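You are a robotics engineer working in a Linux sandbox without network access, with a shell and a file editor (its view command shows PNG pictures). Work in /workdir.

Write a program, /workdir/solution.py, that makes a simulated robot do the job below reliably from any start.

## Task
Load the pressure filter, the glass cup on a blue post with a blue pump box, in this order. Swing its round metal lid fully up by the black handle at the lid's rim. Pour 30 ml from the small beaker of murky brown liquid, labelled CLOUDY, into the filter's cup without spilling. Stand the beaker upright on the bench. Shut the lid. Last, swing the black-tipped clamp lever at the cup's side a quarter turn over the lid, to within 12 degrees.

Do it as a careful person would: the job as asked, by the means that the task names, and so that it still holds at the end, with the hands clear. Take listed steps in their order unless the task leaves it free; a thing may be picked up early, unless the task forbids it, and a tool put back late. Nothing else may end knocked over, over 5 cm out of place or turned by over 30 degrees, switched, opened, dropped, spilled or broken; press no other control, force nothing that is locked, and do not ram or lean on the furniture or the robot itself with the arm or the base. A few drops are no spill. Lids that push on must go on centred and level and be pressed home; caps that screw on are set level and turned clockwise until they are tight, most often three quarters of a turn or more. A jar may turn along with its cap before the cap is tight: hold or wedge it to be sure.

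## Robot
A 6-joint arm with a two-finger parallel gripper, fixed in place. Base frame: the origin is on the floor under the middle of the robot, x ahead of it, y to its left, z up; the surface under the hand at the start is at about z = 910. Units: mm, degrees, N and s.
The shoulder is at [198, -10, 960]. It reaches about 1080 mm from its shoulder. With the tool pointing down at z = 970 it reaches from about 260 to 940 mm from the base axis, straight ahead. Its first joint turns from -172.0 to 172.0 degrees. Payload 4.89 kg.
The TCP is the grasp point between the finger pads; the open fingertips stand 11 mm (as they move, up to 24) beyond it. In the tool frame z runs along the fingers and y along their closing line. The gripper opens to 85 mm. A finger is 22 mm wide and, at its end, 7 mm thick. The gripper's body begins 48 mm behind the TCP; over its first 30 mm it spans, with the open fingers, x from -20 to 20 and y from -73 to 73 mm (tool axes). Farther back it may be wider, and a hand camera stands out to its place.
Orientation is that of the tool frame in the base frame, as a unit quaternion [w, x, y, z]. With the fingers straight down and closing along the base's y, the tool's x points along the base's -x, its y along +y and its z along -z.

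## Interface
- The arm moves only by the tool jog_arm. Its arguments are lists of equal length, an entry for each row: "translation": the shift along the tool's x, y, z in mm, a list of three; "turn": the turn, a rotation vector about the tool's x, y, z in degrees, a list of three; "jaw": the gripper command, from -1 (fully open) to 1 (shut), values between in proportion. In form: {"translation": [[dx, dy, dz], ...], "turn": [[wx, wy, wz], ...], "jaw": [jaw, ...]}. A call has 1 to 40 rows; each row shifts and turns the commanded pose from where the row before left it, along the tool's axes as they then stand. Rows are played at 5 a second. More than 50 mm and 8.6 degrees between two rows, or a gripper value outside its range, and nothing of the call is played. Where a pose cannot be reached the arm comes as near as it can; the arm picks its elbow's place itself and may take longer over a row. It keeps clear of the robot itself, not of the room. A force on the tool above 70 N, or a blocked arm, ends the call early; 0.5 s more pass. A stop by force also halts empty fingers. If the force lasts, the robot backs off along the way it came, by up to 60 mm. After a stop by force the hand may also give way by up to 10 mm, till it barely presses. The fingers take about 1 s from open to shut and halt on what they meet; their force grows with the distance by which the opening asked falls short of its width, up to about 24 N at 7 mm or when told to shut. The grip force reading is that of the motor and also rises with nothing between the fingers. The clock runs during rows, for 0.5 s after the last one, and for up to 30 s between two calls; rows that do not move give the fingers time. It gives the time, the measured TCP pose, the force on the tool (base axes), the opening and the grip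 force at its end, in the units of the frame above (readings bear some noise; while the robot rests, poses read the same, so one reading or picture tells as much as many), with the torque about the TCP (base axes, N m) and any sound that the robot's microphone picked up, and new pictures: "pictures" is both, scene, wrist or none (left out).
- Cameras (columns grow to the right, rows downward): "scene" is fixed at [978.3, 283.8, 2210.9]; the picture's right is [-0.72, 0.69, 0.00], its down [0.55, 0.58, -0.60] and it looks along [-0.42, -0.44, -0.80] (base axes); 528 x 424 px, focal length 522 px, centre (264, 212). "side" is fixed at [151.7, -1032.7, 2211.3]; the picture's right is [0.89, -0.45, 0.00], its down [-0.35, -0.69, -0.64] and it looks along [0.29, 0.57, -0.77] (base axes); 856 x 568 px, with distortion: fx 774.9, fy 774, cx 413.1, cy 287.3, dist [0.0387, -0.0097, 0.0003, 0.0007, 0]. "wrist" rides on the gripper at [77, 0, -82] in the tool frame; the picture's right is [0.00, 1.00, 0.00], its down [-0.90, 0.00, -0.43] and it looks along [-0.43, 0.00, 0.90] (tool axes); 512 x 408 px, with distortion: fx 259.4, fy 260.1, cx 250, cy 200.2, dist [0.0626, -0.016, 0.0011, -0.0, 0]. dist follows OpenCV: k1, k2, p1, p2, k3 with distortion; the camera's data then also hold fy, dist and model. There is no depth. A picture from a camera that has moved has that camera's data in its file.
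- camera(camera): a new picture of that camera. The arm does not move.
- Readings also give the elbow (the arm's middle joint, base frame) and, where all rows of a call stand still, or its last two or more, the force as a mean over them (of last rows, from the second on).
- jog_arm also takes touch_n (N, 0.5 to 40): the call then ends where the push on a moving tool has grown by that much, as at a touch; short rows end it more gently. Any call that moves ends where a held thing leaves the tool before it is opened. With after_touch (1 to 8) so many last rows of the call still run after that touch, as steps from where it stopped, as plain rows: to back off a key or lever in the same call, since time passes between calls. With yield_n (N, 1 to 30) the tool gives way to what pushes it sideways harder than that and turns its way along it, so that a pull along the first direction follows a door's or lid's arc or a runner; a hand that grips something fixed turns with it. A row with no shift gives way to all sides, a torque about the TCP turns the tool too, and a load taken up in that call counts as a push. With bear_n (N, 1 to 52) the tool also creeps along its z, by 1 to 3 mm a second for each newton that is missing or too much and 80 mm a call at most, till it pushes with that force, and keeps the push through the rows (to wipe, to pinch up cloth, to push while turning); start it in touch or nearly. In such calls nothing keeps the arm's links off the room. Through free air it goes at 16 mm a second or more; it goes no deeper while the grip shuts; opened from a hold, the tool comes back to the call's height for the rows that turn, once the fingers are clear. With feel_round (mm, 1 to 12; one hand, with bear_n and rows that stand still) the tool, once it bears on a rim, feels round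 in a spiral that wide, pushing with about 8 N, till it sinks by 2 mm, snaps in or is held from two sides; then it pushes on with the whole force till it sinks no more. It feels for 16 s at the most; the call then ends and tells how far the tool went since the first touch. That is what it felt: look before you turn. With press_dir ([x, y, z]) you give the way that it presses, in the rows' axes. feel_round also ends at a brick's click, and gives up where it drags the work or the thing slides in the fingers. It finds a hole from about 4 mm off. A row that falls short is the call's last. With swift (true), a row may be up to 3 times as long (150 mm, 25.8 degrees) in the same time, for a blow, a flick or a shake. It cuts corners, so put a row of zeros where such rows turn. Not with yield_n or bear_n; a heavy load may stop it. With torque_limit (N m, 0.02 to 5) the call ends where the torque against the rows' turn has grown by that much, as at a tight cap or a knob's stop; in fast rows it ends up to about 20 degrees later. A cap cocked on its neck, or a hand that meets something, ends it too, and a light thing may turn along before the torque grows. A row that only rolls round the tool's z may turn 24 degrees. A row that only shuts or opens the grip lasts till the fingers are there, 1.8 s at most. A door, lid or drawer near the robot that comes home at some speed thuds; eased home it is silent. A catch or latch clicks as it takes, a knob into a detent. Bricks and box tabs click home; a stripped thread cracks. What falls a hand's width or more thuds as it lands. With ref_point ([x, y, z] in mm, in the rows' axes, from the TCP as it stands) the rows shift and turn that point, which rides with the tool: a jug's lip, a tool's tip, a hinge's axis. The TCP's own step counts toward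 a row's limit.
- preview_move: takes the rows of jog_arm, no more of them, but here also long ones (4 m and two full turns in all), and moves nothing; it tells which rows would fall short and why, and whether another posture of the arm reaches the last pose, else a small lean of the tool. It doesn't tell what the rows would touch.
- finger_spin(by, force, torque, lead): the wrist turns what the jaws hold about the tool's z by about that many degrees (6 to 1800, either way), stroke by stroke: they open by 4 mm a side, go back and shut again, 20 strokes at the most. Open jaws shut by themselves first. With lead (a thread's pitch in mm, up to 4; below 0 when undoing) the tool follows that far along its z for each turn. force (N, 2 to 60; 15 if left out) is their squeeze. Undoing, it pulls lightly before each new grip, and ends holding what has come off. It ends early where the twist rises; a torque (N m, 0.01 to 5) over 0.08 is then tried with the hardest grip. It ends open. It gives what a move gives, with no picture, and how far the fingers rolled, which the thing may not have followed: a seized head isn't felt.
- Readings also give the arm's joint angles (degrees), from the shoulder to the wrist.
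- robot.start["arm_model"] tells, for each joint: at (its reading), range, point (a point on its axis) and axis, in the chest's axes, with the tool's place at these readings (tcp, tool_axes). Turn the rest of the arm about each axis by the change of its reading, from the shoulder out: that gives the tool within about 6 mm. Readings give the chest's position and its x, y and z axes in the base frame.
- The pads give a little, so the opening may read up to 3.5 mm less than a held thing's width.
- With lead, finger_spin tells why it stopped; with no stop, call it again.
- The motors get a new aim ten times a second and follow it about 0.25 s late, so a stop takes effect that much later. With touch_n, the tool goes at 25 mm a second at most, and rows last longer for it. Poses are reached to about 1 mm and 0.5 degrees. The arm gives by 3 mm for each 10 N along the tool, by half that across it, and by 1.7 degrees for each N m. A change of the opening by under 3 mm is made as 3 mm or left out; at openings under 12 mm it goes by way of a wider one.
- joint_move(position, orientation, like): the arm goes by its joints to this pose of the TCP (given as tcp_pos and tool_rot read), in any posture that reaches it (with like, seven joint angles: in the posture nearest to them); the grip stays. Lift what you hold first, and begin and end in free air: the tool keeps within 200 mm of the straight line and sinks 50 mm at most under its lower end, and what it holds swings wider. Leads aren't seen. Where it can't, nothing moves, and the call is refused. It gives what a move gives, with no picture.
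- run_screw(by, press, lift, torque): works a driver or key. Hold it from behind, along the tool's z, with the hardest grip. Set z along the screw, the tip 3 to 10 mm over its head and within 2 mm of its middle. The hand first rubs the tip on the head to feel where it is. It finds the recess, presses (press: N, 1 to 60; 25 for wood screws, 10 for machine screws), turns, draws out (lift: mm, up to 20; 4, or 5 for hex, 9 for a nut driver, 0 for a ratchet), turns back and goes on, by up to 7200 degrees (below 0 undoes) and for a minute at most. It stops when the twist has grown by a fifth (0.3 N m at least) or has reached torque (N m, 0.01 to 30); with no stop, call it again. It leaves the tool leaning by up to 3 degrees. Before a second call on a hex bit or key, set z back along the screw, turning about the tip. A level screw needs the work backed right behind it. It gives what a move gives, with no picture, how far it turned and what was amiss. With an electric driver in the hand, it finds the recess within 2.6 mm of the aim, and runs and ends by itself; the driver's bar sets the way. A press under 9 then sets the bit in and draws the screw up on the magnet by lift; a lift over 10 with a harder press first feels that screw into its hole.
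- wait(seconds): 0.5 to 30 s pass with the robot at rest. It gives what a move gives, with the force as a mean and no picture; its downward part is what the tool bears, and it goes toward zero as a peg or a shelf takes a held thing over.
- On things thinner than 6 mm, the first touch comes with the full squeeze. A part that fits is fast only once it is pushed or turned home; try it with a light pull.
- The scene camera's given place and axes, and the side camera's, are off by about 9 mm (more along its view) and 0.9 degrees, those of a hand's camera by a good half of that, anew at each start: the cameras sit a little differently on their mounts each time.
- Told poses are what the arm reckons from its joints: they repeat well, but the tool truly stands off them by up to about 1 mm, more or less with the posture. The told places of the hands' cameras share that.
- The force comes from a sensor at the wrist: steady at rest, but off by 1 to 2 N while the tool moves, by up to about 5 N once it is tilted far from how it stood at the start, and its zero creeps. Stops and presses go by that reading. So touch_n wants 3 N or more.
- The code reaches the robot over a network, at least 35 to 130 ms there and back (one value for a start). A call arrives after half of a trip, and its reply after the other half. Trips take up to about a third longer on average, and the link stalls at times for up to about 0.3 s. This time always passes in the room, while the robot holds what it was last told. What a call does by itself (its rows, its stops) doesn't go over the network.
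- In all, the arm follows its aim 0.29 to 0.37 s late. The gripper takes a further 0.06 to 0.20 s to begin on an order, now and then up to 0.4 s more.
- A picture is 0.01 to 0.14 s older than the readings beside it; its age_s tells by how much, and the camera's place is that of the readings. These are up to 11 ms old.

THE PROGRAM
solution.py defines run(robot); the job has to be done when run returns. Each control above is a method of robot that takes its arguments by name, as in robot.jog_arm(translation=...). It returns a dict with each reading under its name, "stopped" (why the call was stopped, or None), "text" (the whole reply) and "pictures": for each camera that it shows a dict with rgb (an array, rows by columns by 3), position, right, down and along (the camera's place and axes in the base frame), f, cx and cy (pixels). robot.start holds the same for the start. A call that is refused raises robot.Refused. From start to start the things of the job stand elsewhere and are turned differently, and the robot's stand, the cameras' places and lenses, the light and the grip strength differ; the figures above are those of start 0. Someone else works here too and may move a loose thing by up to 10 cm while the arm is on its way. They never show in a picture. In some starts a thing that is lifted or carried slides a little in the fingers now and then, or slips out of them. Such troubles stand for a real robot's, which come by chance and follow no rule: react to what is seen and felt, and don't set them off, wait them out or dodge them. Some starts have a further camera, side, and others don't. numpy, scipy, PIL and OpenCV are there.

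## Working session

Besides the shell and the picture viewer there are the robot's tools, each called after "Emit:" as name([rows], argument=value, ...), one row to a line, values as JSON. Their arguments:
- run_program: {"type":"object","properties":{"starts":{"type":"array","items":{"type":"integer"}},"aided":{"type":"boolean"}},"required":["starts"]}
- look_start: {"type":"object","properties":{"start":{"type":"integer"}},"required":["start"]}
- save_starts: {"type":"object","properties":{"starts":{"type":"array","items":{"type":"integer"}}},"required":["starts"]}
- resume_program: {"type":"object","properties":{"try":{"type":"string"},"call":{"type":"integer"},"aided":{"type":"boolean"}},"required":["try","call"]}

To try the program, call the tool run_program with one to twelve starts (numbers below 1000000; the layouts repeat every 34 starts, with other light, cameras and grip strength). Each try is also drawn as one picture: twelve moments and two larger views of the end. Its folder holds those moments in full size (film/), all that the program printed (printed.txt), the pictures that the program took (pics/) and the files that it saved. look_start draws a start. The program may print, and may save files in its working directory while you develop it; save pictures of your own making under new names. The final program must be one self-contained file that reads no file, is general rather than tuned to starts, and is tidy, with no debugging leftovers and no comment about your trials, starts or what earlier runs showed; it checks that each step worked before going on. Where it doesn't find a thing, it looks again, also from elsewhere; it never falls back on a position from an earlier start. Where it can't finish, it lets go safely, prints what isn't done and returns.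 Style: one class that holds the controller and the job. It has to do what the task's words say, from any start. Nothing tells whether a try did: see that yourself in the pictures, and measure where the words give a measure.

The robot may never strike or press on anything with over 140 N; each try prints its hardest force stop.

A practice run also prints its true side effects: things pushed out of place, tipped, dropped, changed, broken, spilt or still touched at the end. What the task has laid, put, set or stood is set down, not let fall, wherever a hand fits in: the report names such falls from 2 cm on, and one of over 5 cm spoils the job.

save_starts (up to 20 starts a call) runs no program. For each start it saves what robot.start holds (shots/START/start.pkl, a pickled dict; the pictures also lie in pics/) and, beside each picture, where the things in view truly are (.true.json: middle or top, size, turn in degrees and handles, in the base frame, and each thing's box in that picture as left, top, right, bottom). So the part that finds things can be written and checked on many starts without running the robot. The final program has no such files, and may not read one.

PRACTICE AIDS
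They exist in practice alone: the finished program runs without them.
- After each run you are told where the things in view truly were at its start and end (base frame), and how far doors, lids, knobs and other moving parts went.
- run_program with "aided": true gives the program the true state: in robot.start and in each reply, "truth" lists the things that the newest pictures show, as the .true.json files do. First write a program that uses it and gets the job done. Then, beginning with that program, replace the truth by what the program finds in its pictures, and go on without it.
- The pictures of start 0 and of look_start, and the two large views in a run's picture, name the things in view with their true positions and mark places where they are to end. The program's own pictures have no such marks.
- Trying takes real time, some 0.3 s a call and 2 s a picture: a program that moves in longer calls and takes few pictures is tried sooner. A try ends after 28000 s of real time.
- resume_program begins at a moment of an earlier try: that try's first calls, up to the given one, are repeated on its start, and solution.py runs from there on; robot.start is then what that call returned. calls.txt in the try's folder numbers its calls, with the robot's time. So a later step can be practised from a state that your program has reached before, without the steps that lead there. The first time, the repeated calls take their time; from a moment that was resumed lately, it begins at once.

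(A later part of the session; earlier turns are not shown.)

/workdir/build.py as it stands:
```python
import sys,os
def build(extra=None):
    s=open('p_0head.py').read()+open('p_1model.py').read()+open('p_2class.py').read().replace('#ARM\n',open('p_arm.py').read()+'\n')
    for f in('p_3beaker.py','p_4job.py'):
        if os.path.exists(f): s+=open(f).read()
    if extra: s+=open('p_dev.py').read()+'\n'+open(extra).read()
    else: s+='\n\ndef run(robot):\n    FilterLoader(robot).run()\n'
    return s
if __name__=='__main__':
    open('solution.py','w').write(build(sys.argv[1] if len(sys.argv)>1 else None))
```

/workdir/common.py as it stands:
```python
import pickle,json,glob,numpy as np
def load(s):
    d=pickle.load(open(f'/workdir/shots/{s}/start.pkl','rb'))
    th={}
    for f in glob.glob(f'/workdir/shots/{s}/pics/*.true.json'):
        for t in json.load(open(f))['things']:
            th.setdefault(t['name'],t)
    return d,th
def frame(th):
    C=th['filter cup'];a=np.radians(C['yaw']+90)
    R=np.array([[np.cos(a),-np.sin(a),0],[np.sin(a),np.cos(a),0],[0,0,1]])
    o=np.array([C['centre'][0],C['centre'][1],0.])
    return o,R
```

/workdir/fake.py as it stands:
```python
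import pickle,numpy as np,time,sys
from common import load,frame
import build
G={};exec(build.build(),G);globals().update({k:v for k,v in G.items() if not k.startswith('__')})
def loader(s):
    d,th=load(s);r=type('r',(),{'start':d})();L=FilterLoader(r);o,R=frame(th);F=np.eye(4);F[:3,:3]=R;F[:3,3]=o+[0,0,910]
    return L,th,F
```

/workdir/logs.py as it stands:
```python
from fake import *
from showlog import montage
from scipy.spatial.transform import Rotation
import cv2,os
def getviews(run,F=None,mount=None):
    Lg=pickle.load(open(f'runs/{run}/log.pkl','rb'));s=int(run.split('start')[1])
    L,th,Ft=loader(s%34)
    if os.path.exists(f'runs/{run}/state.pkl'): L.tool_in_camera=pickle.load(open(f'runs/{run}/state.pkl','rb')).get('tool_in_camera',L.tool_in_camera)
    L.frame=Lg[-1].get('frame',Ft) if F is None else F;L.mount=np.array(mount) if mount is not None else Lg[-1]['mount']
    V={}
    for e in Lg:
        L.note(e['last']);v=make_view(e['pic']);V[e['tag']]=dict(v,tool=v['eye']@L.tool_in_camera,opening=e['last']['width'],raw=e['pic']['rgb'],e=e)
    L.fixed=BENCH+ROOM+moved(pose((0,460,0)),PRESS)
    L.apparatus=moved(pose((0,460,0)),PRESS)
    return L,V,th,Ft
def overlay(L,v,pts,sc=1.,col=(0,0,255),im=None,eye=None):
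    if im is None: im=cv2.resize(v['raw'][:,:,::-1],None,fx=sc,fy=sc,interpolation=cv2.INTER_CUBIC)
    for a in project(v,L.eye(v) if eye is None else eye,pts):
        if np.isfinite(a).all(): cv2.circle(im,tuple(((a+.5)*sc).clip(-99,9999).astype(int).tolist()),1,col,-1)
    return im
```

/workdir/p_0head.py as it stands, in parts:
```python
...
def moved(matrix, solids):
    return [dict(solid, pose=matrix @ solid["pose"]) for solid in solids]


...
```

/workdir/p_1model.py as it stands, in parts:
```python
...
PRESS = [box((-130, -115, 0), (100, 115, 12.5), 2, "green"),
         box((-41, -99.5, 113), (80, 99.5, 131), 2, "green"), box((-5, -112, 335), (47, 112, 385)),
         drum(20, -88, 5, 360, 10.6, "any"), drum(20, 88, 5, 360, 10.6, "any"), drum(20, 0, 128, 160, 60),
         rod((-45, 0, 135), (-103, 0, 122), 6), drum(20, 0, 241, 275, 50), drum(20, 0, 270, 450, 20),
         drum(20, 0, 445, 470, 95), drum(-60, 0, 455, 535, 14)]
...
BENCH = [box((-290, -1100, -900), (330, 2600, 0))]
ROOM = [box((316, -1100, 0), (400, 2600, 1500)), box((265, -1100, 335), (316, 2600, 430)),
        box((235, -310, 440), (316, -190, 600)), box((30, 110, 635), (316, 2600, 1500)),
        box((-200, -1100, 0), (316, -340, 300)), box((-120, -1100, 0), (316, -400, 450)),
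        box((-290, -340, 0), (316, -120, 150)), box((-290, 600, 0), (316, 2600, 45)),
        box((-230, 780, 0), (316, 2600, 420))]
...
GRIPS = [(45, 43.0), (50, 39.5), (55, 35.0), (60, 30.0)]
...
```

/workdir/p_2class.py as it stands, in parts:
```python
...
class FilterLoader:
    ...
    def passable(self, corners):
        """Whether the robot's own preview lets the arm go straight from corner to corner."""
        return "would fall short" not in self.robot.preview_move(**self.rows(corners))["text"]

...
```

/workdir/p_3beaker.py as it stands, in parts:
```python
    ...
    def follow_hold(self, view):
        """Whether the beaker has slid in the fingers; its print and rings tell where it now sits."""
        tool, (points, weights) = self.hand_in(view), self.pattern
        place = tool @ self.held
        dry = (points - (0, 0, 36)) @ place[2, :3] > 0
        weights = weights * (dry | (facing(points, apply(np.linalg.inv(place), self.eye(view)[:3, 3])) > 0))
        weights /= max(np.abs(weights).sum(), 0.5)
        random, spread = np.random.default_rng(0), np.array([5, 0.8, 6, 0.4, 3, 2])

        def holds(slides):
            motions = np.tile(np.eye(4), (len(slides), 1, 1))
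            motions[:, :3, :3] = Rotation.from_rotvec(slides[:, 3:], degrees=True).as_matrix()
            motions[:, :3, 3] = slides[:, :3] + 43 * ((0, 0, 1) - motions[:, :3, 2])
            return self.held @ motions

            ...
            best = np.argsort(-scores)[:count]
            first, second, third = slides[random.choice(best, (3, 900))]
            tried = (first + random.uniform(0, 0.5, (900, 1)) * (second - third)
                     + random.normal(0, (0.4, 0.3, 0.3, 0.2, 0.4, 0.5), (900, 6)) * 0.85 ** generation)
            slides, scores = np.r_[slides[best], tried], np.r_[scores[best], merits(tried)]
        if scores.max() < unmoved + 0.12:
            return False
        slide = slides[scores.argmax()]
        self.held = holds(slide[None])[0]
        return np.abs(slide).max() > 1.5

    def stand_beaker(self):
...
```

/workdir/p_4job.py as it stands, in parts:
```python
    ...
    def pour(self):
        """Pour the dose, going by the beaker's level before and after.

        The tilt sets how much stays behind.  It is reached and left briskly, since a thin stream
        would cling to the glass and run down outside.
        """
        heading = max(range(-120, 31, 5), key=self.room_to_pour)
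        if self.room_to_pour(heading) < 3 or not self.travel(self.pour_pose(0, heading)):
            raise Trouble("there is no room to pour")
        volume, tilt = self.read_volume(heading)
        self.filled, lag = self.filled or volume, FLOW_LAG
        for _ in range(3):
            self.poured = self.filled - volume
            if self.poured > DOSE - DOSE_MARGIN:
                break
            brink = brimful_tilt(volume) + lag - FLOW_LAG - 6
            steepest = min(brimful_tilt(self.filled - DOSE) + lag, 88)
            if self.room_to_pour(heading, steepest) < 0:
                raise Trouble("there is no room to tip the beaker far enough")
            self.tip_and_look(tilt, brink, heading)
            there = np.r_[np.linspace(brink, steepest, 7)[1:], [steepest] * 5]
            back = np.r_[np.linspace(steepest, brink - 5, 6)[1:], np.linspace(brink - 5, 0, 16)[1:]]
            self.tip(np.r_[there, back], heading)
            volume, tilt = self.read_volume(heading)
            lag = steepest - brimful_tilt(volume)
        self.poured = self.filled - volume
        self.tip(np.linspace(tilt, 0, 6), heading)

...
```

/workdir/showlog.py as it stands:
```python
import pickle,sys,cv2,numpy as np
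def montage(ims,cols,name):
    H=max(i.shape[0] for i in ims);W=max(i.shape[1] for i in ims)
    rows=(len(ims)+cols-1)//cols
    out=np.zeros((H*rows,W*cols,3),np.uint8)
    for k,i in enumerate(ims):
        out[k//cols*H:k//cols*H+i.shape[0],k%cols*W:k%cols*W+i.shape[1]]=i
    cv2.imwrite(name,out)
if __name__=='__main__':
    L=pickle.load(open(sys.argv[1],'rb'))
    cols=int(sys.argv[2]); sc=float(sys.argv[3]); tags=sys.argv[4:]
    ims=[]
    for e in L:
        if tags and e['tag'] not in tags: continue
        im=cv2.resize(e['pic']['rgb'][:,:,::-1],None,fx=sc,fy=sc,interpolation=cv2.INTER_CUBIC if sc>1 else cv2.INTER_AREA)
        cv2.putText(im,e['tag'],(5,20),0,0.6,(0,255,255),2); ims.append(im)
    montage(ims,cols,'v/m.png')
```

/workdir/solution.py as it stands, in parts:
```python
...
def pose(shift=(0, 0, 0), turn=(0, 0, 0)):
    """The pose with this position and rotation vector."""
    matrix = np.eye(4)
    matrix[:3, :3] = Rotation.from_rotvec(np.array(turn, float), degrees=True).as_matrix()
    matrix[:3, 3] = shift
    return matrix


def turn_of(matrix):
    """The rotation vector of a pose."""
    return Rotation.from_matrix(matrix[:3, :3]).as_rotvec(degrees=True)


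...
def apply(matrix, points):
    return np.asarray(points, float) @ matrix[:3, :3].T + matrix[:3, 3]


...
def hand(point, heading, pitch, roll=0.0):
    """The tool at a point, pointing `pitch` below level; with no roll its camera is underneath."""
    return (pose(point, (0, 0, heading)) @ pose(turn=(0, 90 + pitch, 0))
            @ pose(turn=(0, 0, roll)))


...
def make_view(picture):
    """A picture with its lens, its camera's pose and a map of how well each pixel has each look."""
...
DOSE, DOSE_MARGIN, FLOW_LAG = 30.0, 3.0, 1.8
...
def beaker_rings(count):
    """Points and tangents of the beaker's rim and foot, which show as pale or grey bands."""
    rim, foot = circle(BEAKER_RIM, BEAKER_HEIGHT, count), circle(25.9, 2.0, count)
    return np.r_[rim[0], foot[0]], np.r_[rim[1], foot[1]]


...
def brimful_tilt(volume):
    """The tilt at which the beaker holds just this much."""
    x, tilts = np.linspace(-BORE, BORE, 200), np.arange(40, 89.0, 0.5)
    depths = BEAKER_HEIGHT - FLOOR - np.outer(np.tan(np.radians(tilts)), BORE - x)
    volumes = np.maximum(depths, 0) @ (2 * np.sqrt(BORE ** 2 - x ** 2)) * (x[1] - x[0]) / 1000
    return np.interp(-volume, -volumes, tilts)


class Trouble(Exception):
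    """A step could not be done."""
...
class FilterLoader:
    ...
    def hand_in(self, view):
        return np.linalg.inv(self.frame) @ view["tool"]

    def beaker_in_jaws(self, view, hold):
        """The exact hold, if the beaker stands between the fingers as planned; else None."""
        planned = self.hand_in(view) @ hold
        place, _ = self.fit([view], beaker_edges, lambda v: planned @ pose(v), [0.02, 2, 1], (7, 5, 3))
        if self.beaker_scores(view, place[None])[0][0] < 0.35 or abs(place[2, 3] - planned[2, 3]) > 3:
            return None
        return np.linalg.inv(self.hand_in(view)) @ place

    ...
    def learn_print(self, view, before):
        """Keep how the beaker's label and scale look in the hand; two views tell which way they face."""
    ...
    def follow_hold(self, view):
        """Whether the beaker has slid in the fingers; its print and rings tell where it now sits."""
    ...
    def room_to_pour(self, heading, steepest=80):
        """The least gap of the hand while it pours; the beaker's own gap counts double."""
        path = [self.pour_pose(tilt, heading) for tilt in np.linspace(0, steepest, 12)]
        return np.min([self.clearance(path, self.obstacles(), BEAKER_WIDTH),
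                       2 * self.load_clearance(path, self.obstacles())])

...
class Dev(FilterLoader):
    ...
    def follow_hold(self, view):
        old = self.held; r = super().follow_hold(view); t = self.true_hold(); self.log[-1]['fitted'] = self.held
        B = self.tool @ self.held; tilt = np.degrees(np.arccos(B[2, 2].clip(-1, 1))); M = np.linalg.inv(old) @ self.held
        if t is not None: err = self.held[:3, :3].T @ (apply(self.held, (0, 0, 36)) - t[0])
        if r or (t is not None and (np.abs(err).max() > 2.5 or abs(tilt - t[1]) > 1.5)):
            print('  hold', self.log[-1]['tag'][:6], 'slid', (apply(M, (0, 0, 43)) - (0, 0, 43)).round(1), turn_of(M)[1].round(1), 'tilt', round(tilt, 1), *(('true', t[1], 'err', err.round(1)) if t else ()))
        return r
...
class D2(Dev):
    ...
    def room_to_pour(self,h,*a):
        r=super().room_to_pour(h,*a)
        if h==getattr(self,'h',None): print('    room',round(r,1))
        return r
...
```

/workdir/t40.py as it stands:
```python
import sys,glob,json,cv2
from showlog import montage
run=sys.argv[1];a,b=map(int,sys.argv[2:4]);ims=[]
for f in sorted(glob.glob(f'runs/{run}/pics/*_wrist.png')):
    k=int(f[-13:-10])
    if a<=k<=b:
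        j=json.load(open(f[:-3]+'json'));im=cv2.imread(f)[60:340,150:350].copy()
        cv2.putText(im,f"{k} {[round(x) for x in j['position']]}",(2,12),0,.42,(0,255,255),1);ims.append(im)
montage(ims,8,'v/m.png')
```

```bash
cd /workdir && python3 build.py && cmp solution.py good_019.py; cat > t41.py <<'E'
from logs import *
import json
L,V,th,Ft=getviews('022_start126');L.lid=100.
def pv(k,op=55.):
    f=f'runs/021_start126/pics/{k:03d}_wrist';j=json.load(open(f+'.json'));j['rgb']=cv2.imread(f+'.png')[:,:,::-1].copy()
    v=make_view(j);return dict(v,tool=v['eye']@L.tool_in_camera,opening=op,raw=j['rgb'])
hold=pose((0,0,6))@np.linalg.inv(hand((0,0,43),0,45))
ims=[]
for b,g,ks in((73,78,(84,87,90,94,97,101,105)),(116,121,(127,129,132,135,139))):
    L.held=L.gripped=L.beaker_in_jaws(pv(g),hold);L.learn_print(pv(g),pv(b,72.))
    for k in ks:
        v=pv(k);r=L.follow_hold(v);S=np.linalg.inv(L.gripped)@L.held
        print(k,r,S[:3,3].round(1),turn_of(S).round(1),round(L.room_to_pour(-55),1))
        if k in(84,94,97,135):
            P=L.hand_in(v)@L.held
            im=overlay(L,v,apply(P,beaker_rings(48)[0]),2.);ims.append(overlay(L,v,apply(P,L.pattern[0][L.pattern[1]>0]),2.,(0,255,0),im)[280:700,340:700])
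montage(ims,4,'v/m.png')
E
python3 t41.py
```

```text
84 False [0. 0. 0.] [-0.  0.  0.] 22.1
87 False [0. 0. 0.] [-0.  0.  0.] 22.1
90 False [0. 0. 0.] [-0.  0.  0.] 22.1
94 True [-0.1 -0.  -0.1] [-0.   0.2  3.9] -999.0
97 False [-0.1 -0.  -0.1] [-0.   0.2  3.9] -999.0
101 False [-0.1 -0.  -0.1] [-0.   0.2  3.9] -999.0
105 False [-0.1 -0.  -0.1] [-0.   0.2  3.9] -999.0
127 False [0. 0. 0.] [-0. -0. -0.] 22.2
129 False [0. 0. 0.] [-0. -0. -0.] 22.2
132 True [-0.2 -0.1 -0.2] [-0.   0.5  5.4] -999.0
135 True [ 0.1 -0.1 -0.3] [-0.   0.5  7.4] -999.0
139 False [ 0.1 -0.1 -0.3] [-0.   0.5  7.4] -999.0
```

View /workdir/v/m.png

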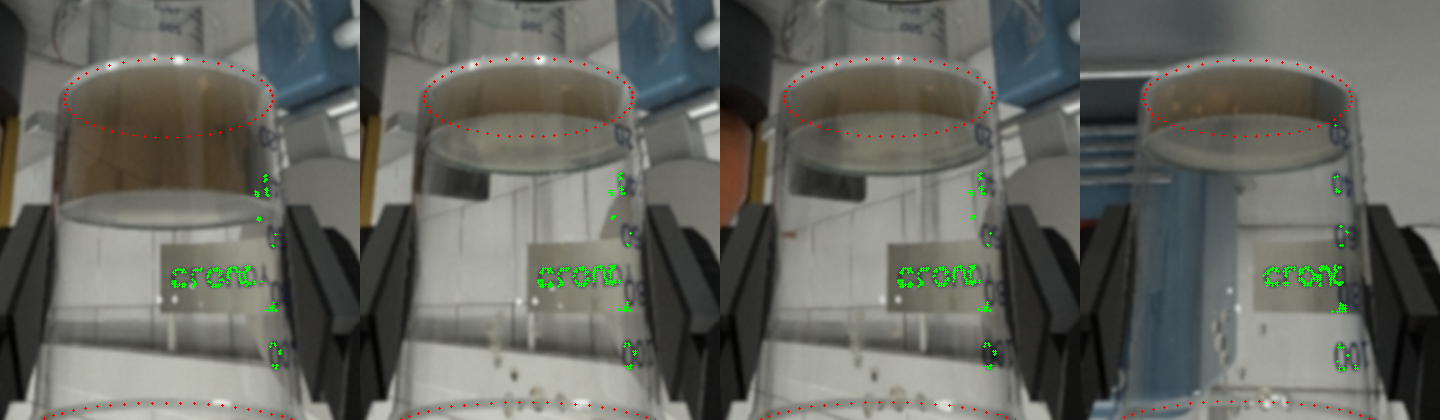

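```bash
cd /workdir && python3 - <<'E'
def sub(f,a,b,n=1):
    s=open(f).read(); assert s.count(a)==n,(f,a,s.count(a)); open(f,'w').write(s.replace(a,b))
sub('p_3beaker.py','''        self.held = holds(slide[None])[0]
        return np.abs(slide).max() > 1.5
''','''        roll = pose(turn=(0, 0, slide[5]))
        self.held = holds(slide[None])[0] @ roll.T
        self.pattern = apply(roll, points), self.pattern[1]
        return np.abs(slide[:5]).max() > 1.5
''')
sub('p_3beaker.py','''        """Whether the beaker has slid in the fingers; its print and rings tell where it now sits."""
''','''        """Whether the beaker has slid in the fingers; its print and rings tell where it now sits.

        A roll about its own axis moves only the print, since the glass is round.
        """
''')
sub('p_4job.py','''            steepest = min(brimful_tilt(self.filled - DOSE) + lag, 88)
            if self.room_to_pour(heading, steepest) < 0:
                raise Trouble("there is no room to tip the beaker far enough")
''','''            limit = next((each for each in (88, 84) if self.room_to_pour(heading, each) > 3), 80)
            steepest = min(brimful_tilt(self.filled - DOSE) + lag, limit)
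''')
E
python3 build.py && python3 t41.py && python3 -c "
from solution import *
print([(v,round(brimful_tilt(v),1)) for v in (5,10,15,20,30,45,60,80)])"
sed -n '/    def pour(self)/,/# The job/p' solution.py
```

```text
84 False [0. 0. 0.] [-0.  0.  0.] 22.1
87 False [0. 0. 0.] [-0.  0.  0.] 22.1
90 False [0. 0. 0.] [-0.  0.  0.] 22.1
94 False [-0.1 -0.  -0.1] [-0.   0.2  0. ] 22.2
97 False [-0.1 -0.  -0.1] [-0.   0.2  0. ] 22.2
101 False [-0.1 -0.  -0.1] [-0.   0.2  0. ] 22.2
105 False [-0.1 -0.  -0.1] [-0.   0.2  0. ] 22.2
127 False [0. 0. 0.] [-0. -0. -0.] 22.2
129 False [0. 0. 0.] [-0. -0. -0.] 22.2
132 False [-0.2 -0.1 -0.2] [-0.1  0.5  0. ] 22.5
135 False [ 0.3 -0.1 -0.3] [-0.1  0.5  0. ] 22.6
139 False [ 0.3 -0.1 -0.3] [-0.1  0.5  0. ] 22.6
[(5, np.float64(83.6)), (10, np.float64(79.7)), (15, np.float64(76.4)), (20, np.float64(73.5)), (30, np.float64(68.3)), (45, np.float64(61.4)), (60, np.float64(55.2)), (80, np.float64(45.4))]
    def pour(self):
        """Pour the dose, going by the beaker's level before and after.

        The tilt sets how much stays behind.  It is reached and left briskly, since a thin stream
        would cling to the glass and run down outside.
        """
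        heading = max(range(-120, 31, 5), key=self.room_to_pour)
        if self.room_to_pour(heading) < 3 or not self.travel(self.pour_pose(0, heading)):
            raise Trouble("there is no room to pour")
        volume, tilt = self.read_volume(heading)
        self.filled, lag = self.filled or volume, FLOW_LAG
        for _ in range(3):
            self.poured = self.filled - volume
            if self.poured > DOSE - DOSE_MARGIN:
                break
            brink = brimful_tilt(volume) + lag - FLOW_LAG - 6
            limit = next((each for each in (88, 84) if self.room_to_pour(heading, each) > 3), 80)
            steepest = min(brimful_tilt(self.filled - DOSE) + lag, limit)
            self.tip_and_look(tilt, brink, heading)
            there = np.r_[np.linspace(brink, steepest, 7)[1:], [steepest] * 5]
            back = np.r_[np.linspace(steepest, brink - 5, 6)[1:], np.linspace(brink - 5, 0, 16)[1:]]
            self.tip(np.r_[there, back], heading)
            volume, tilt = self.read_volume(heading)
            lag = steepest - brimful_tilt(volume)
        self.poured = self.filled - volume
        self.tip(np.linspace(tilt, 0, 6), heading)

    # The job
```

```bash
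cd /workdir && cat > t42.py <<'E'
from fake import *
for s in range(34):
    L,th,F=loader(s); L.frame=F; L.fixed=BENCH+ROOM+moved(pose((0,460,0)),PRESS);L.lid=100.
    o=[]
    for p,h in (GRIPS[0],GRIPS[3]):
        L.held=pose((0,0,6))@np.linalg.inv(hand((0,0,h),0,p))
        h80=max(range(-120,31,5),key=L.room_to_pour);h88=max(range(-120,31,5),key=lambda h:L.room_to_pour(h,88))
        o.append(f'{h80}:{L.room_to_pour(h80):.0f}/{L.room_to_pour(h80,88):.0f} {h88}:{L.room_to_pour(h88,88):.0f}')
    print(s,*o,sep=' | ',end='\n' if s%2 else '   ||  ')
E
python3 t42.py
```

```text
0 | -50:22/12 -50:12 | -55:8/-1 -55:-1   ||  1 | -50:22/12 -50:12 | -55:8/-1 -55:-1
2 | -50:22/12 -50:12 | -55:8/-1 -55:-1   ||  3 | -50:22/12 -50:12 | -55:8/-1 -55:-1
4 | -50:22/12 -50:12 | -55:8/-1 -55:-1   ||  5 | -50:22/12 -50:12 | -55:8/-1 -55:-1
6 | -50:22/12 -50:12 | -55:8/-1 -55:-1   ||  7 | -50:22/12 -50:12 | -55:8/-1 -55:-1
8 | -50:22/12 -50:12 | -55:8/-1 -55:-1   ||  9 | -50:22/12 -50:12 | -55:8/-1 -55:-1
10 | -60:18/-999 -100:9 | -70:4/-999 -115:-3   ||  11 | -60:18/-999 -100:9 | -70:4/-999 -105:-7
12 | -50:22/12 -50:12 | -55:8/-1 -55:-1   ||  13 | -50:22/12 -50:12 | -55:8/-1 -55:-1
14 | -60:18/-999 -100:9 | -70:4/-999 -105:-7   ||  15 | -50:22/12 -50:12 | -55:8/-1 -55:-1
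16 | -50:22/12 -50:12 | -55:8/-1 -55:-1   ||  17 | -50:22/12 -50:12 | -55:8/-1 -55:-1
18 | -50:22/-999 -55:12 | -60:6/-999 -115:-3   ||  19 | -50:22/12 -50:12 | -55:8/-1 -55:-1
20 | -50:22/12 -50:12 | -55:8/-1 -55:-1   ||  21 | -50:22/-999 -55:12 | -55:8/-999 -115:-3
22 | -50:22/12 -50:12 | -55:8/-1 -55:-1   ||  23 | -50:22/-999 -55:12 | -55:8/-999 -115:-3
24 | -55:20/-999 -60:10 | -60:6/-999 -65:-5   ||  25 | -50:22/12 -50:12 | -55:8/-1 -55:-1
26 | -50:22/12 -50:12 | -55:8/-999 -115:-3   ||  27 | -50:22/12 -50:12 | -55:8/-1 -55:-1
28 | -50:22/12 -50:12 | -55:8/-1 -55:-1   ||  29 | -50:22/12 -50:12 | -55:8/-1 -55:-1
30 | -50:22/12 -50:12 | -55:8/-1 -55:-1   ||  31 | -55:20/-999 -100:9 | -70:4/-999 -115:-3
32 | -50:22/12 -50:12 | -55:8/-1 -55:-1   ||  33 | -50:22/12 -50:12 | -55:8/-999 -115:-3
```

```bash
cd /workdir && python3 build.py && cp solution.py good_023.py
```

```text
(no output)
```

Emit:
run_program(starts=[130,131,132,133,134,135,103,106])

```text
start 130: the program ran to its end; ended at 210 s after 95 calls; force stops 0; side effects: none; picture: runs/023_start130/film.png
truly, at the start (base frame, mm): lid of the pressure filter middle [669.0, 180.0, 1147.0], turned to -0.0 degrees (shut 0.0, open 100.0); small beaker middle [678.0, 485.0, 946.0], turned 11.0 degrees; filter cup middle [670.0, 180.0, 1109.0], turned -90.0 degrees; lid clamp of the pressure filter middle [665.0, 117.0, 1164.0], turned to 0.0 degrees (shut 0.0, open 90.0); filter pad middle [670.0, 180.0, 1084.0], turned 90.0 degrees
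truly, at the end (base frame, mm): lid of the pressure filter middle [669.0, 180.0, 1147.0], turned to -0.0 degrees (shut 0.0, open 100.0); small beaker middle [677.0, 485.0, 946.0], turned 10.0 degrees; filter cup middle [670.0, 180.0, 1109.0], turned -90.0 degrees; lid clamp of the pressure filter middle [670.0, 122.0, 1164.0], turned to 89.7 degrees (shut 0.0, open 90.0); filter pad middle [670.0, 181.0, 1089.0], turned 90.0 degrees; power dial of the extraction isolator middle [918.0, -70.0, 1420.0], turned to 90.0 degrees (shut 0.0, open 90.0); pump switch of the pressure filter middle [601.0, 305.0, 971.0], turned to -0.0 degrees (shut 0.0, open 50.0); measuring jug middle [821.0, -30.0, 975.0], turned -180.0 degrees; head of the copper still middle [650.0, -291.0, 1204.0], turned to -0.0 degrees (shut 0.0, open 92.0)
truly, parts that move: lid of the pressure filter turns from 0 (shut) to 100 (open) degrees: -0 at the start, -0 to 100 on the way, -0 at the end; lid clamp of the pressure filter turns from 0 (shut) to 90 (open) degrees: 0 at the start, 0 to 89.7 on the way, 89.7 at the end; pump switch of the pressure filter turns from 0 (shut) to 50 (open) degrees: -0 at the start, -0 to -0 on the way, -0 at the end; power dial of the extraction isolator turns from 0 (shut) to 90 (open) degrees: 90 at the start, 90 to 90 on the way, 90 at the end; platen of the peel press slides from 0 (shut) to 100 (open) mm: 0 at the start, 0 to 0 on the way, 0 at the end; handwheel of the peel press turns from 0 (shut) to 1080 (open) degrees: 0 at the start, 0 to 0 on the way, 0 at the end; head of the copper still turns from 0 (shut) to 92 (open) degrees: -0 at the start, -0 to -0 on the way, -0 at the end
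29.9 ml are poured, the beaker stands, and the lid is shut and clamped.

start 131: the program ran to its end; ended at 211 s after 93 calls; force stops 0; side effects: none; picture: runs/023_start131/film.png
truly, at the start (base frame, mm): lid of the pressure filter middle [487.0, 459.0, 1147.0], turned to -0.0 degrees (shut 0.0, open 100.0); small beaker middle [5.0, 691.0, 946.0], turned -12.0 degrees; filter cup middle [488.0, 460.0, 1109.0], turned -45.0 degrees; lid clamp of the pressure filter middle [529.0, 412.0, 1164.0], turned to 0.0 degrees (shut 0.0, open 90.0)
truly, at the end (base frame, mm): lid of the pressure filter middle [487.0, 459.0, 1147.0], turned to -0.0 degrees (shut 0.0, open 100.0); small beaker middle [7.0, 690.0, 946.0], turned -12.0 degrees; filter cup middle [488.0, 460.0, 1109.0], turned -45.0 degrees; lid clamp of the pressure filter middle [529.0, 418.0, 1164.0], turned to 89.5 degrees (shut 0.0, open 90.0); filter pad middle [487.0, 460.0, 1092.0], turned 135.0 degrees; power dial of the extraction isolator middle [840.0, 458.0, 1420.0], turned to 90.0 degrees (shut 0.0, open 90.0); pump switch of the pressure filter middle [351.0, 499.0, 971.0], turned to -0.0 degrees (shut 0.0, open 50.0); measuring jug middle [743.0, 418.0, 975.0], turned -135.0 degrees; head of the copper still middle [807.0, 112.0, 1204.0], turned to -0.0 degrees (shut 0.0, open 92.0)
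truly, parts that move: lid of the pressure filter turns from 0 (shut) to 100 (open) degrees: -0 at the start, -0 to 100 on the way, -0 at the end; lid clamp of the pressure filter turns from 0 (shut) to 90 (open) degrees: 0 at the start, 0 to 89.5 on the way, 89.5 at the end; pump switch of the pressure filter turns from 0 (shut) to 50 (open) degrees: -0 at the start, -0 to -0 on the way, -0 at the end; power dial of the extraction isolator turns from 0 (shut) to 90 (open) degrees: 90 at the start, 90 to 90 on the way, 90 at the end; platen of the peel press slides from 0 (shut) to 100 (open) mm: 0 at the start, 0 to 0 on the way, 0 at the end; handwheel of the peel press turns from 0 (shut) to 1080 (open) degrees: 0 at the start, 0 to 0 on the way, 0 at the end; head of the copper still turns from 0 (shut) to 92 (open) degrees: -0 at the start, -0 to -0 on the way, -0 at the end; crank of the resin mill turns from 0 (shut) to 360 (open) degrees: 0 at the start, 0 to 0 on the way, 0 at the end
29.7 ml are poured, the beaker stands, and the lid is shut and clamped.

start 132: the program ran to its end; ended at 202 s after 93 calls; force stops 0; side effects: none; picture: runs/023_start132/film.png
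truly, at the start (base frame, mm): lid of the pressure filter middle [669.0, 180.0, 1147.0], turned to -0.0 degrees (shut 0.0, open 100.0); small beaker middle [435.0, 574.0, 946.0], turned -89.0 degrees; filter cup middle [670.0, 180.0, 1109.0], turned -90.0 degrees; lid clamp of the pressure filter middle [666.0, 117.0, 1164.0], turned to 0.0 degrees (shut 0.0, open 90.0); filter pad middle [670.0, 180.0, 1084.0], turned 90.0 degrees
truly, at the end (base frame, mm): lid of the pressure filter middle [669.0, 180.0, 1147.0], turned to -0.0 degrees (shut 0.0, open 100.0); small beaker middle [437.0, 574.0, 946.0], turned -89.0 degrees; filter cup middle [670.0, 180.0, 1109.0], turned -90.0 degrees; lid clamp of the pressure filter middle [670.0, 121.0, 1164.0], turned to 89.8 degrees (shut 0.0, open 90.0); filter pad middle [671.0, 179.0, 1091.0], turned 90.0 degrees; power dial of the extraction isolator middle [918.0, -70.0, 1420.0], turned to 90.0 degrees (shut 0.0, open 90.0); measuring jug middle [821.0, -30.0, 975.0], turned 180.0 degrees; pump switch of the pressure filter middle [601.0, 305.0, 971.0], turned to -0.0 degrees (shut 0.0, open 50.0); head of the copper still middle [650.0, -292.0, 1204.0], turned to -0.0 degrees (shut 0.0, open 92.0)
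truly, parts that move: lid of the pressure filter turns from 0 (shut) to 100 (open) degrees: -0 at the start, -0 to 100 on the way, -0 at the end; lid clamp of the pressure filter turns from 0 (shut) to 90 (open) degrees: 0 at the start, 0 to 89.8 on the way, 89.8 at the end; pump switch of the pressure filter turns from 0 (shut) to 50 (open) degrees: -0 at the start, -0 to -0 on the way, -0 at the end; power dial of the extraction isolator turns from 0 (shut) to 90 (open) degrees: 90 at the start, 90 to 90 on the way, 90 at the end; platen of the peel press slides from 0 (shut) to 100 (open) mm: 0 at the start, 0 to 0 on the way, 0 at the end; handwheel of the peel press turns from 0 (shut) to 1080 (open) degrees: 0 at the start, 0 to 0 on the way, 0 at the end; head of the copper still turns from 0 (shut) to 92 (open) degrees: -0 at the start, -0 to -0 on the way, -0 at the end; top right extraction bench drawer slides from 0 (shut) to 475 (open) mm: 0 at the start, 0 to 0 on the way, 0 at the end
29.5 ml are poured, the beaker stands, and the lid is shut and clamped.

start 133: the program ran to its end; ended at 209 s after 93 calls; force stops 0; side effects: none; picture: runs/023_start133/film.png
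truly, at the start (base frame, mm): lid of the pressure filter middle [719.0, -170.0, 1147.0], turned to -0.0 degrees (shut 0.0, open 100.0); small beaker middle [839.0, 70.0, 946.0], turned 121.0 degrees; filter cup middle [720.0, -170.0, 1109.0], turned -90.0 degrees; lid clamp of the pressure filter middle [716.0, -233.0, 1164.0], turned to 0.0 degrees (shut 0.0, open 90.0)
truly, at the end (base frame, mm): lid of the pressure filter middle [719.0, -170.0, 1147.0], turned to -0.0 degrees (shut 0.0, open 100.0); small beaker middle [839.0, 72.0, 946.0], turned 121.0 degrees; filter cup middle [720.0, -170.0, 1109.0], turned -90.0 degrees; extraction bench worktop top [738.0, 575.0, 910.0], turned -90.0 degrees; lid clamp of the pressure filter middle [720.0, -228.0, 1164.0], turned to 89.6 degrees (shut 0.0, open 90.0); filter pad middle [719.0, -169.0, 1091.0], turned 90.0 degrees; power dial of the extraction isolator middle [968.0, -420.0, 1420.0], turned to 90.0 degrees (shut 0.0, open 90.0); measuring jug middle [871.0, -380.0, 975.0], turned -180.0 degrees; pump switch of the pressure filter middle [651.0, -45.0, 971.0], turned to -0.0 degrees (shut 0.0, open 50.0); head of the copper still middle [700.0, -641.0, 1204.0], turned to -0.0 degrees (shut 0.0, open 92.0); small beaker middle [560.0, -420.0, 946.0], turned 90.0 degrees
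truly, parts that move: lid of the pressure filter turns from 0 (shut) to 100 (open) degrees: -0 at the start, -0 to 100 on the way, -0 at the end; lid clamp of the pressure filter turns from 0 (shut) to 90 (open) degrees: 0 at the start, 0 to 89.6 on the way, 89.6 at the end; pump switch of the pressure filter turns from 0 (shut) to 50 (open) degrees: -0 at the start, -0 to -0 on the way, -0 at the end; power dial of the extraction isolator turns from 0 (shut) to 90 (open) degrees: 90 at the start, 90 to 90 on the way, 90 at the end; platen of the peel press slides from 0 (shut) to 100 (open) mm: 0 at the start, 0 to 0 on the way, 0 at the end; handwheel of the peel press turns from 0 (shut) to 1080 (open) degrees: 0 at the start, 0 to 0 on the way, 0 at the end; head of the copper still turns from 0 (shut) to 92 (open) degrees: -0 at the start, -0 to -0 on the way, -0 at the end
30.7 ml are poured, the beaker stands, and the lid is shut and clamped.

start 134: the program ran to its end; ended at 202 s after 95 calls; force stops 0; side effects: none; picture: runs/023_start134/film.png
truly, at the start (base frame, mm): lid of the pressure filter middle [600.0, -417.0, 1147.0], turned to -0.0 degrees (shut 0.0, open 100.0); small beaker middle [732.0, -168.0, 946.0], turned 179.0 degrees; filter cup middle [601.0, -417.0, 1109.0], turned -135.0 degrees; lid clamp of the pressure filter middle [553.0, -459.0, 1164.0], turned to 0.0 degrees (shut 0.0, open 90.0); head of the copper still middle [253.0, -736.0, 1204.0], turned to -0.0 degrees (shut 0.0, open 92.0)
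truly, at the end (base frame, mm): lid of the pressure filter middle [600.0, -417.0, 1147.0], turned to -0.0 degrees (shut 0.0, open 100.0); small beaker middle [732.0, -168.0, 946.0], turned 179.0 degrees; filter cup middle [601.0, -417.0, 1109.0], turned -135.0 degrees; lid clamp of the pressure filter middle [560.0, -459.0, 1164.0], turned to 89.8 degrees (shut 0.0, open 90.0); filter pad middle [601.0, -416.0, 1087.0], turned 45.0 degrees; power dial of the extraction isolator middle [599.0, -769.0, 1420.0], turned to 90.0 degrees (shut 0.0, open 90.0); measuring jug middle [559.0, -672.0, 975.0], turned 135.0 degrees; pump switch of the pressure filter middle [641.0, -280.0, 971.0], turned to -0.0 degrees (shut 0.0, open 50.0); head of the copper still middle [253.0, -736.0, 1204.0], turned to -0.0 degrees (shut 0.0, open 92.0)
truly, parts that move: lid of the pressure filter turns from 0 (shut) to 100 (open) degrees: -0 at the start, -0 to 100 on the way, -0 at the end; lid clamp of the pressure filter turns from 0 (shut) to 90 (open) degrees: 0 at the start, 0 to 89.8 on the way, 89.8 at the end; head of the copper still turns from 0 (shut) to 92 (open) degrees: -0 at the start, -0 to -0 on the way, -0 at the end; pump switch of the pressure filter turns from 0 (shut) to 50 (open) degrees: -0 at the start, -0 to -0 on the way, -0 at the end; power dial of the extraction isolator turns from 0 (shut) to 90 (open) degrees: 90 at the start, 90 to 90 on the way, 90 at the end; platen of the peel press slides from 0 (shut) to 100 (open) mm: 0 at the start, 0 to 0 on the way, 0 at the end; handwheel of the peel press turns from 0 (shut) to 1080 (open) degrees: 0 at the start, 0 to 0 on the way, 0 at the end
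30.1 ml are poured, the beaker stands, and the lid is shut and clamped.

start 135: the program ran to its end; ended at 230 s after 126 calls; force stops 0; side effects: beaker is still touched; picture: runs/023_start135/film.png
truly, at the start (base frame, mm): lid of the pressure filter middle [719.0, -70.0, 1147.0], turned to -0.0 degrees (shut 0.0, open 100.0); small beaker middle [696.0, 134.0, 946.0], turned -171.0 degrees; filter cup middle [720.0, -70.0, 1109.0], turned -90.0 degrees; lid clamp of the pressure filter middle [716.0, -133.0, 1164.0], turned to 0.0 degrees (shut 0.0, open 90.0)
truly, at the end (base frame, mm): lid of the pressure filter middle [797.0, -70.0, 1218.0], turned to 100.0 degrees (shut 0.0, open 100.0); small beaker middle [684.0, 149.0, 946.0], turned -162.0 degrees; filter cup middle [720.0, -70.0, 1109.0], turned -90.0 degrees; lid clamp of the pressure filter middle [716.0, -133.0, 1164.0], turned to 0.0 degrees (shut 0.0, open 90.0); pump switch of the pressure filter middle [651.0, 55.0, 971.0], turned to -0.0 degrees (shut 0.0, open 50.0); filter pad tray middle [483.0, 130.0, 914.0], turned 90.0 degrees; filter pad middle [483.0, 171.0, 916.0], turned 90.0 degrees; filter pad middle [720.0, -70.0, 1084.0], turned 90.0 degrees; platen of the peel press middle [740.0, 390.0, 1192.0], slid to 0.0 (shut 0.0, open 100.0)
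truly, parts that move: lid of the pressure filter turns from 0 (shut) to 100 (open) degrees: -0 at the start, -0 to 100 on the way, 100 at the end; lid clamp of the pressure filter turns from 0 (shut) to 90 (open) degrees: 0 at the start, 0 to 0 on the way, 0 at the end; pump switch of the pressure filter turns from 0 (shut) to 50 (open) degrees: -0 at the start, -0 to -0 on the way, -0 at the end; power dial of the extraction isolator turns from 0 (shut) to 90 (open) degrees: 90 at the start, 90 to 90 on the way, 90 at the end; platen of the peel press slides from 0 (shut) to 100 (open) mm: 0 at the start, 0 to 0 on the way, 0 at the end; handwheel of the peel press turns from 0 (shut) to 1080 (open) degrees: 0 at the start, 0 to 0 on the way, 0 at the end; head of the copper still turns from 0 (shut) to 92 (open) degrees: -0 at the start, -0 to -0 on the way, -0 at the end
Letting go did not work out: the bench was not felt under the beaker.
Stopped: the bench was not felt under the beaker.  Not done: pour, stand the beaker on the bench, shut the lid, turn the clamp.

start 103: the program ran to its end; ended at 199 s after 93 calls; force stops 0; side effects: none; picture: runs/023_start103/film.png
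truly, at the start (base frame, mm): lid of the pressure filter middle [619.0, 230.0, 1147.0], turned to -0.0 degrees (shut 0.0, open 100.0); small beaker middle [439.0, 660.0, 946.0], turned 76.0 degrees; filter cup middle [620.0, 230.0, 1109.0], turned -90.0 degrees; extraction bench worktop top [638.0, 975.0, 910.0], turned -90.0 degrees; lid clamp of the pressure filter middle [615.0, 167.0, 1164.0], turned to 0.0 degrees (shut 0.0, open 90.0)
truly, at the end (base frame, mm): lid of the pressure filter middle [619.0, 230.0, 1147.0], turned to -0.0 degrees (shut 0.0, open 100.0); small beaker middle [439.0, 661.0, 946.0], turned 76.0 degrees; filter cup middle [620.0, 230.0, 1109.0], turned -90.0 degrees; lid clamp of the pressure filter middle [620.0, 172.0, 1164.0], turned to 89.6 degrees (shut 0.0, open 90.0); filter pad middle [619.0, 231.0, 1090.0], turned 90.0 degrees; measuring jug middle [771.0, 20.0, 975.0], turned -180.0 degrees; pump switch of the pressure filter middle [551.0, 355.0, 971.0], turned to -0.0 degrees (shut 0.0, open 50.0); head of the copper still middle [600.0, -241.0, 1204.0], turned to -0.0 degrees (shut 0.0, open 92.0); small beaker middle [446.0, -20.0, 946.0], turned 90.0 degrees
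truly, parts that move: lid of the pressure filter turns from 0 (shut) to 100 (open) degrees: -0 at the start, -0 to 100 on the way, -0 at the end; lid clamp of the pressure filter turns from 0 (shut) to 90 (open) degrees: 0 at the start, 0 to 89.6 on the way, 89.6 at the end; pump switch of the pressure filter turns from 0 (shut) to 50 (open) degrees: -0 at the start, -0 to -0 on the way, -0 at the end; platen of the peel press slides from 0 (shut) to 100 (open) mm: 0 at the start, 0 to 0 on the way, 0 at the end; handwheel of the peel press turns from 0 (shut) to 1080 (open) degrees: 0 at the start, 0 to 0 on the way, 0 at the end; head of the copper still turns from 0 (shut) to 92 (open) degrees: -0 at the start, -0 to -0 on the way, -0 at the end; top right extraction bench drawer slides from 0 (shut) to 475 (open) mm: 0 at the start, 0 to 0 on the way, 0 at the end; crank of the resin mill turns from 0 (shut) to 360 (open) degrees: 0 at the start, 0 to 0 on the way, 0 at the end
29.9 ml are poured, the beaker stands, and the lid is shut and clamped.

start 106: the program ran to its end; ended at 225 s after 110 calls; force stops 0; side effects: none; picture: runs/023_start106/film.png
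truly, at the start (base frame, mm): lid of the pressure filter middle [619.0, -170.0, 1147.0], turned to -0.0 degrees (shut 0.0, open 100.0); small beaker middle [748.0, 155.0, 946.0], turned 149.0 degrees; filter cup middle [620.0, -170.0, 1109.0], turned -90.0 degrees; extraction bench worktop top [638.0, 575.0, 910.0], turned -90.0 degrees; lid clamp of the pressure filter middle [616.0, -233.0, 1164.0], turned to 0.0 degrees (shut 0.0, open 90.0); handwheel of the peel press middle [625.0, 290.0, 1376.0], turned to 0.0 degrees (shut 0.0, open 1080.0); filter pad middle [620.0, -170.0, 1084.0], turned 90.0 degrees
truly, at the end (base frame, mm): lid of the pressure filter middle [619.0, -170.0, 1147.0], turned to -0.0 degrees (shut 0.0, open 100.0); small beaker middle [747.0, 130.0, 946.0], turned 136.0 degrees; filter cup middle [620.0, -170.0, 1109.0], turned -90.0 degrees; lid clamp of the pressure filter middle [620.0, -228.0, 1164.0], turned to 89.7 degrees (shut 0.0, open 90.0); filter pad middle [620.0, -169.0, 1089.0], turned 90.0 degrees; power dial of the extraction isolator middle [868.0, -420.0, 1420.0], turned to 90.0 degrees (shut 0.0, open 90.0); measuring jug middle [771.0, -380.0, 975.0], turned -180.0 degrees; pump switch of the pressure filter middle [551.0, -45.0, 971.0], turned to -0.0 degrees (shut 0.0, open 50.0); head of the copper still middle [600.0, -641.0, 1204.0], turned to -0.0 degrees (shut 0.0, open 92.0); small beaker middle [447.0, -420.0, 946.0], turned 90.0 degrees
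truly, parts that move: lid of the pressure filter turns from 0 (shut) to 100 (open) degrees: -0 at the start, -0 to 100 on the way, -0 at the end; lid clamp of the pressure filter turns from 0 (shut) to 90 (open) degrees: 0 at the start, 0 to 89.7 on the way, 89.7 at the end; handwheel of the peel press turns from 0 (shut) to 1080 (open) degrees: 0 at the start, 0 to 0 on the way, 0 at the end; pump switch of the pressure filter turns from 0 (shut) to 50 (open) degrees: -0 at the start, -0 to -0 on the way, -0 at the end; power dial of the extraction isolator turns from 0 (shut) to 90 (open) degrees: 90 at the start, 90 to 90 on the way, 90 at the end; platen of the peel press slides from 0 (shut) to 100 (open) mm: 0 at the start, 0 to 0 on the way, 0 at the end; head of the copper still turns from 0 (shut) to 92 (open) degrees: -0 at the start, -0 to -0 on the way, -0 at the end
29.7 ml are poured, the beaker stands, and the lid is shut and clamped.
```

```bash
cd /workdir
python3 t40.py 023_start135 45 200; sed -n 44,126p runs/023_start135/calls.txt | sed 's/ s / /;s/jog_arm/j/;s/camera/C/;s/preview_move/p/' | tr '\n' ';'
```

```text
44 84.3 C;45 86.5 j;46 86.5 C;47 88.5 j;48 89.0 p;49 94.7 j;50 96.2 j;51 96.3 C;52 100.0 j;53 101.1 j;54 101.2 C;55 103.2 p;56 108.5 j;57 108.6 C;58 114.9 j;59 116.0 wait;60 116.0 C;61 120.5 j;62 122.4 j;63 122.5 C;64 124.1 j;65 124.2 p;66 127.5 j;67 127.5 C;68 127.9 p;69 131.2 j;70 131.2 C;71 135.5 j;72 135.6 C;73 137.8 j;74 137.9 C;75 139.9 j;76 140.4 p;77 146.1 j;78 147.6 j;79 147.7 C;80 151.0 j;81 151.1 C;82 154.8 j;83 155.9 j;84 156.0 C;85 158.4 p;86 164.4 j;87 164.5 C;88 168.4 j;89 169.4 wait;90 169.5 C;91 173.3 j;92 174.4 wait;93 174.5 C;94 178.5 j;95 179.6 wait;96 179.6 C;97 183.6 j;98 184.7 wait;99 184.8 C;100 188.7 j;101 189.8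 wait;102 189.9 C;103 193.8 j;104 194.9 wait;105 196.3 j;106 196.4 C;107 198.8 p;108 200.1 j;109 200.2 C;110 204.3 j;111 205.4 wait;112 205.4 C;113 209.2 j;114 210.3 wait;115 210.3 C;116 214.2 j;117 215.3 wait;118 215.3 C;119 219.3 j;120 220.3 wait;121 220.4 C;122 224.4 j;123 225.4 wait;124 225.5 C;125 229.2 j;126 230.3 wait;
```

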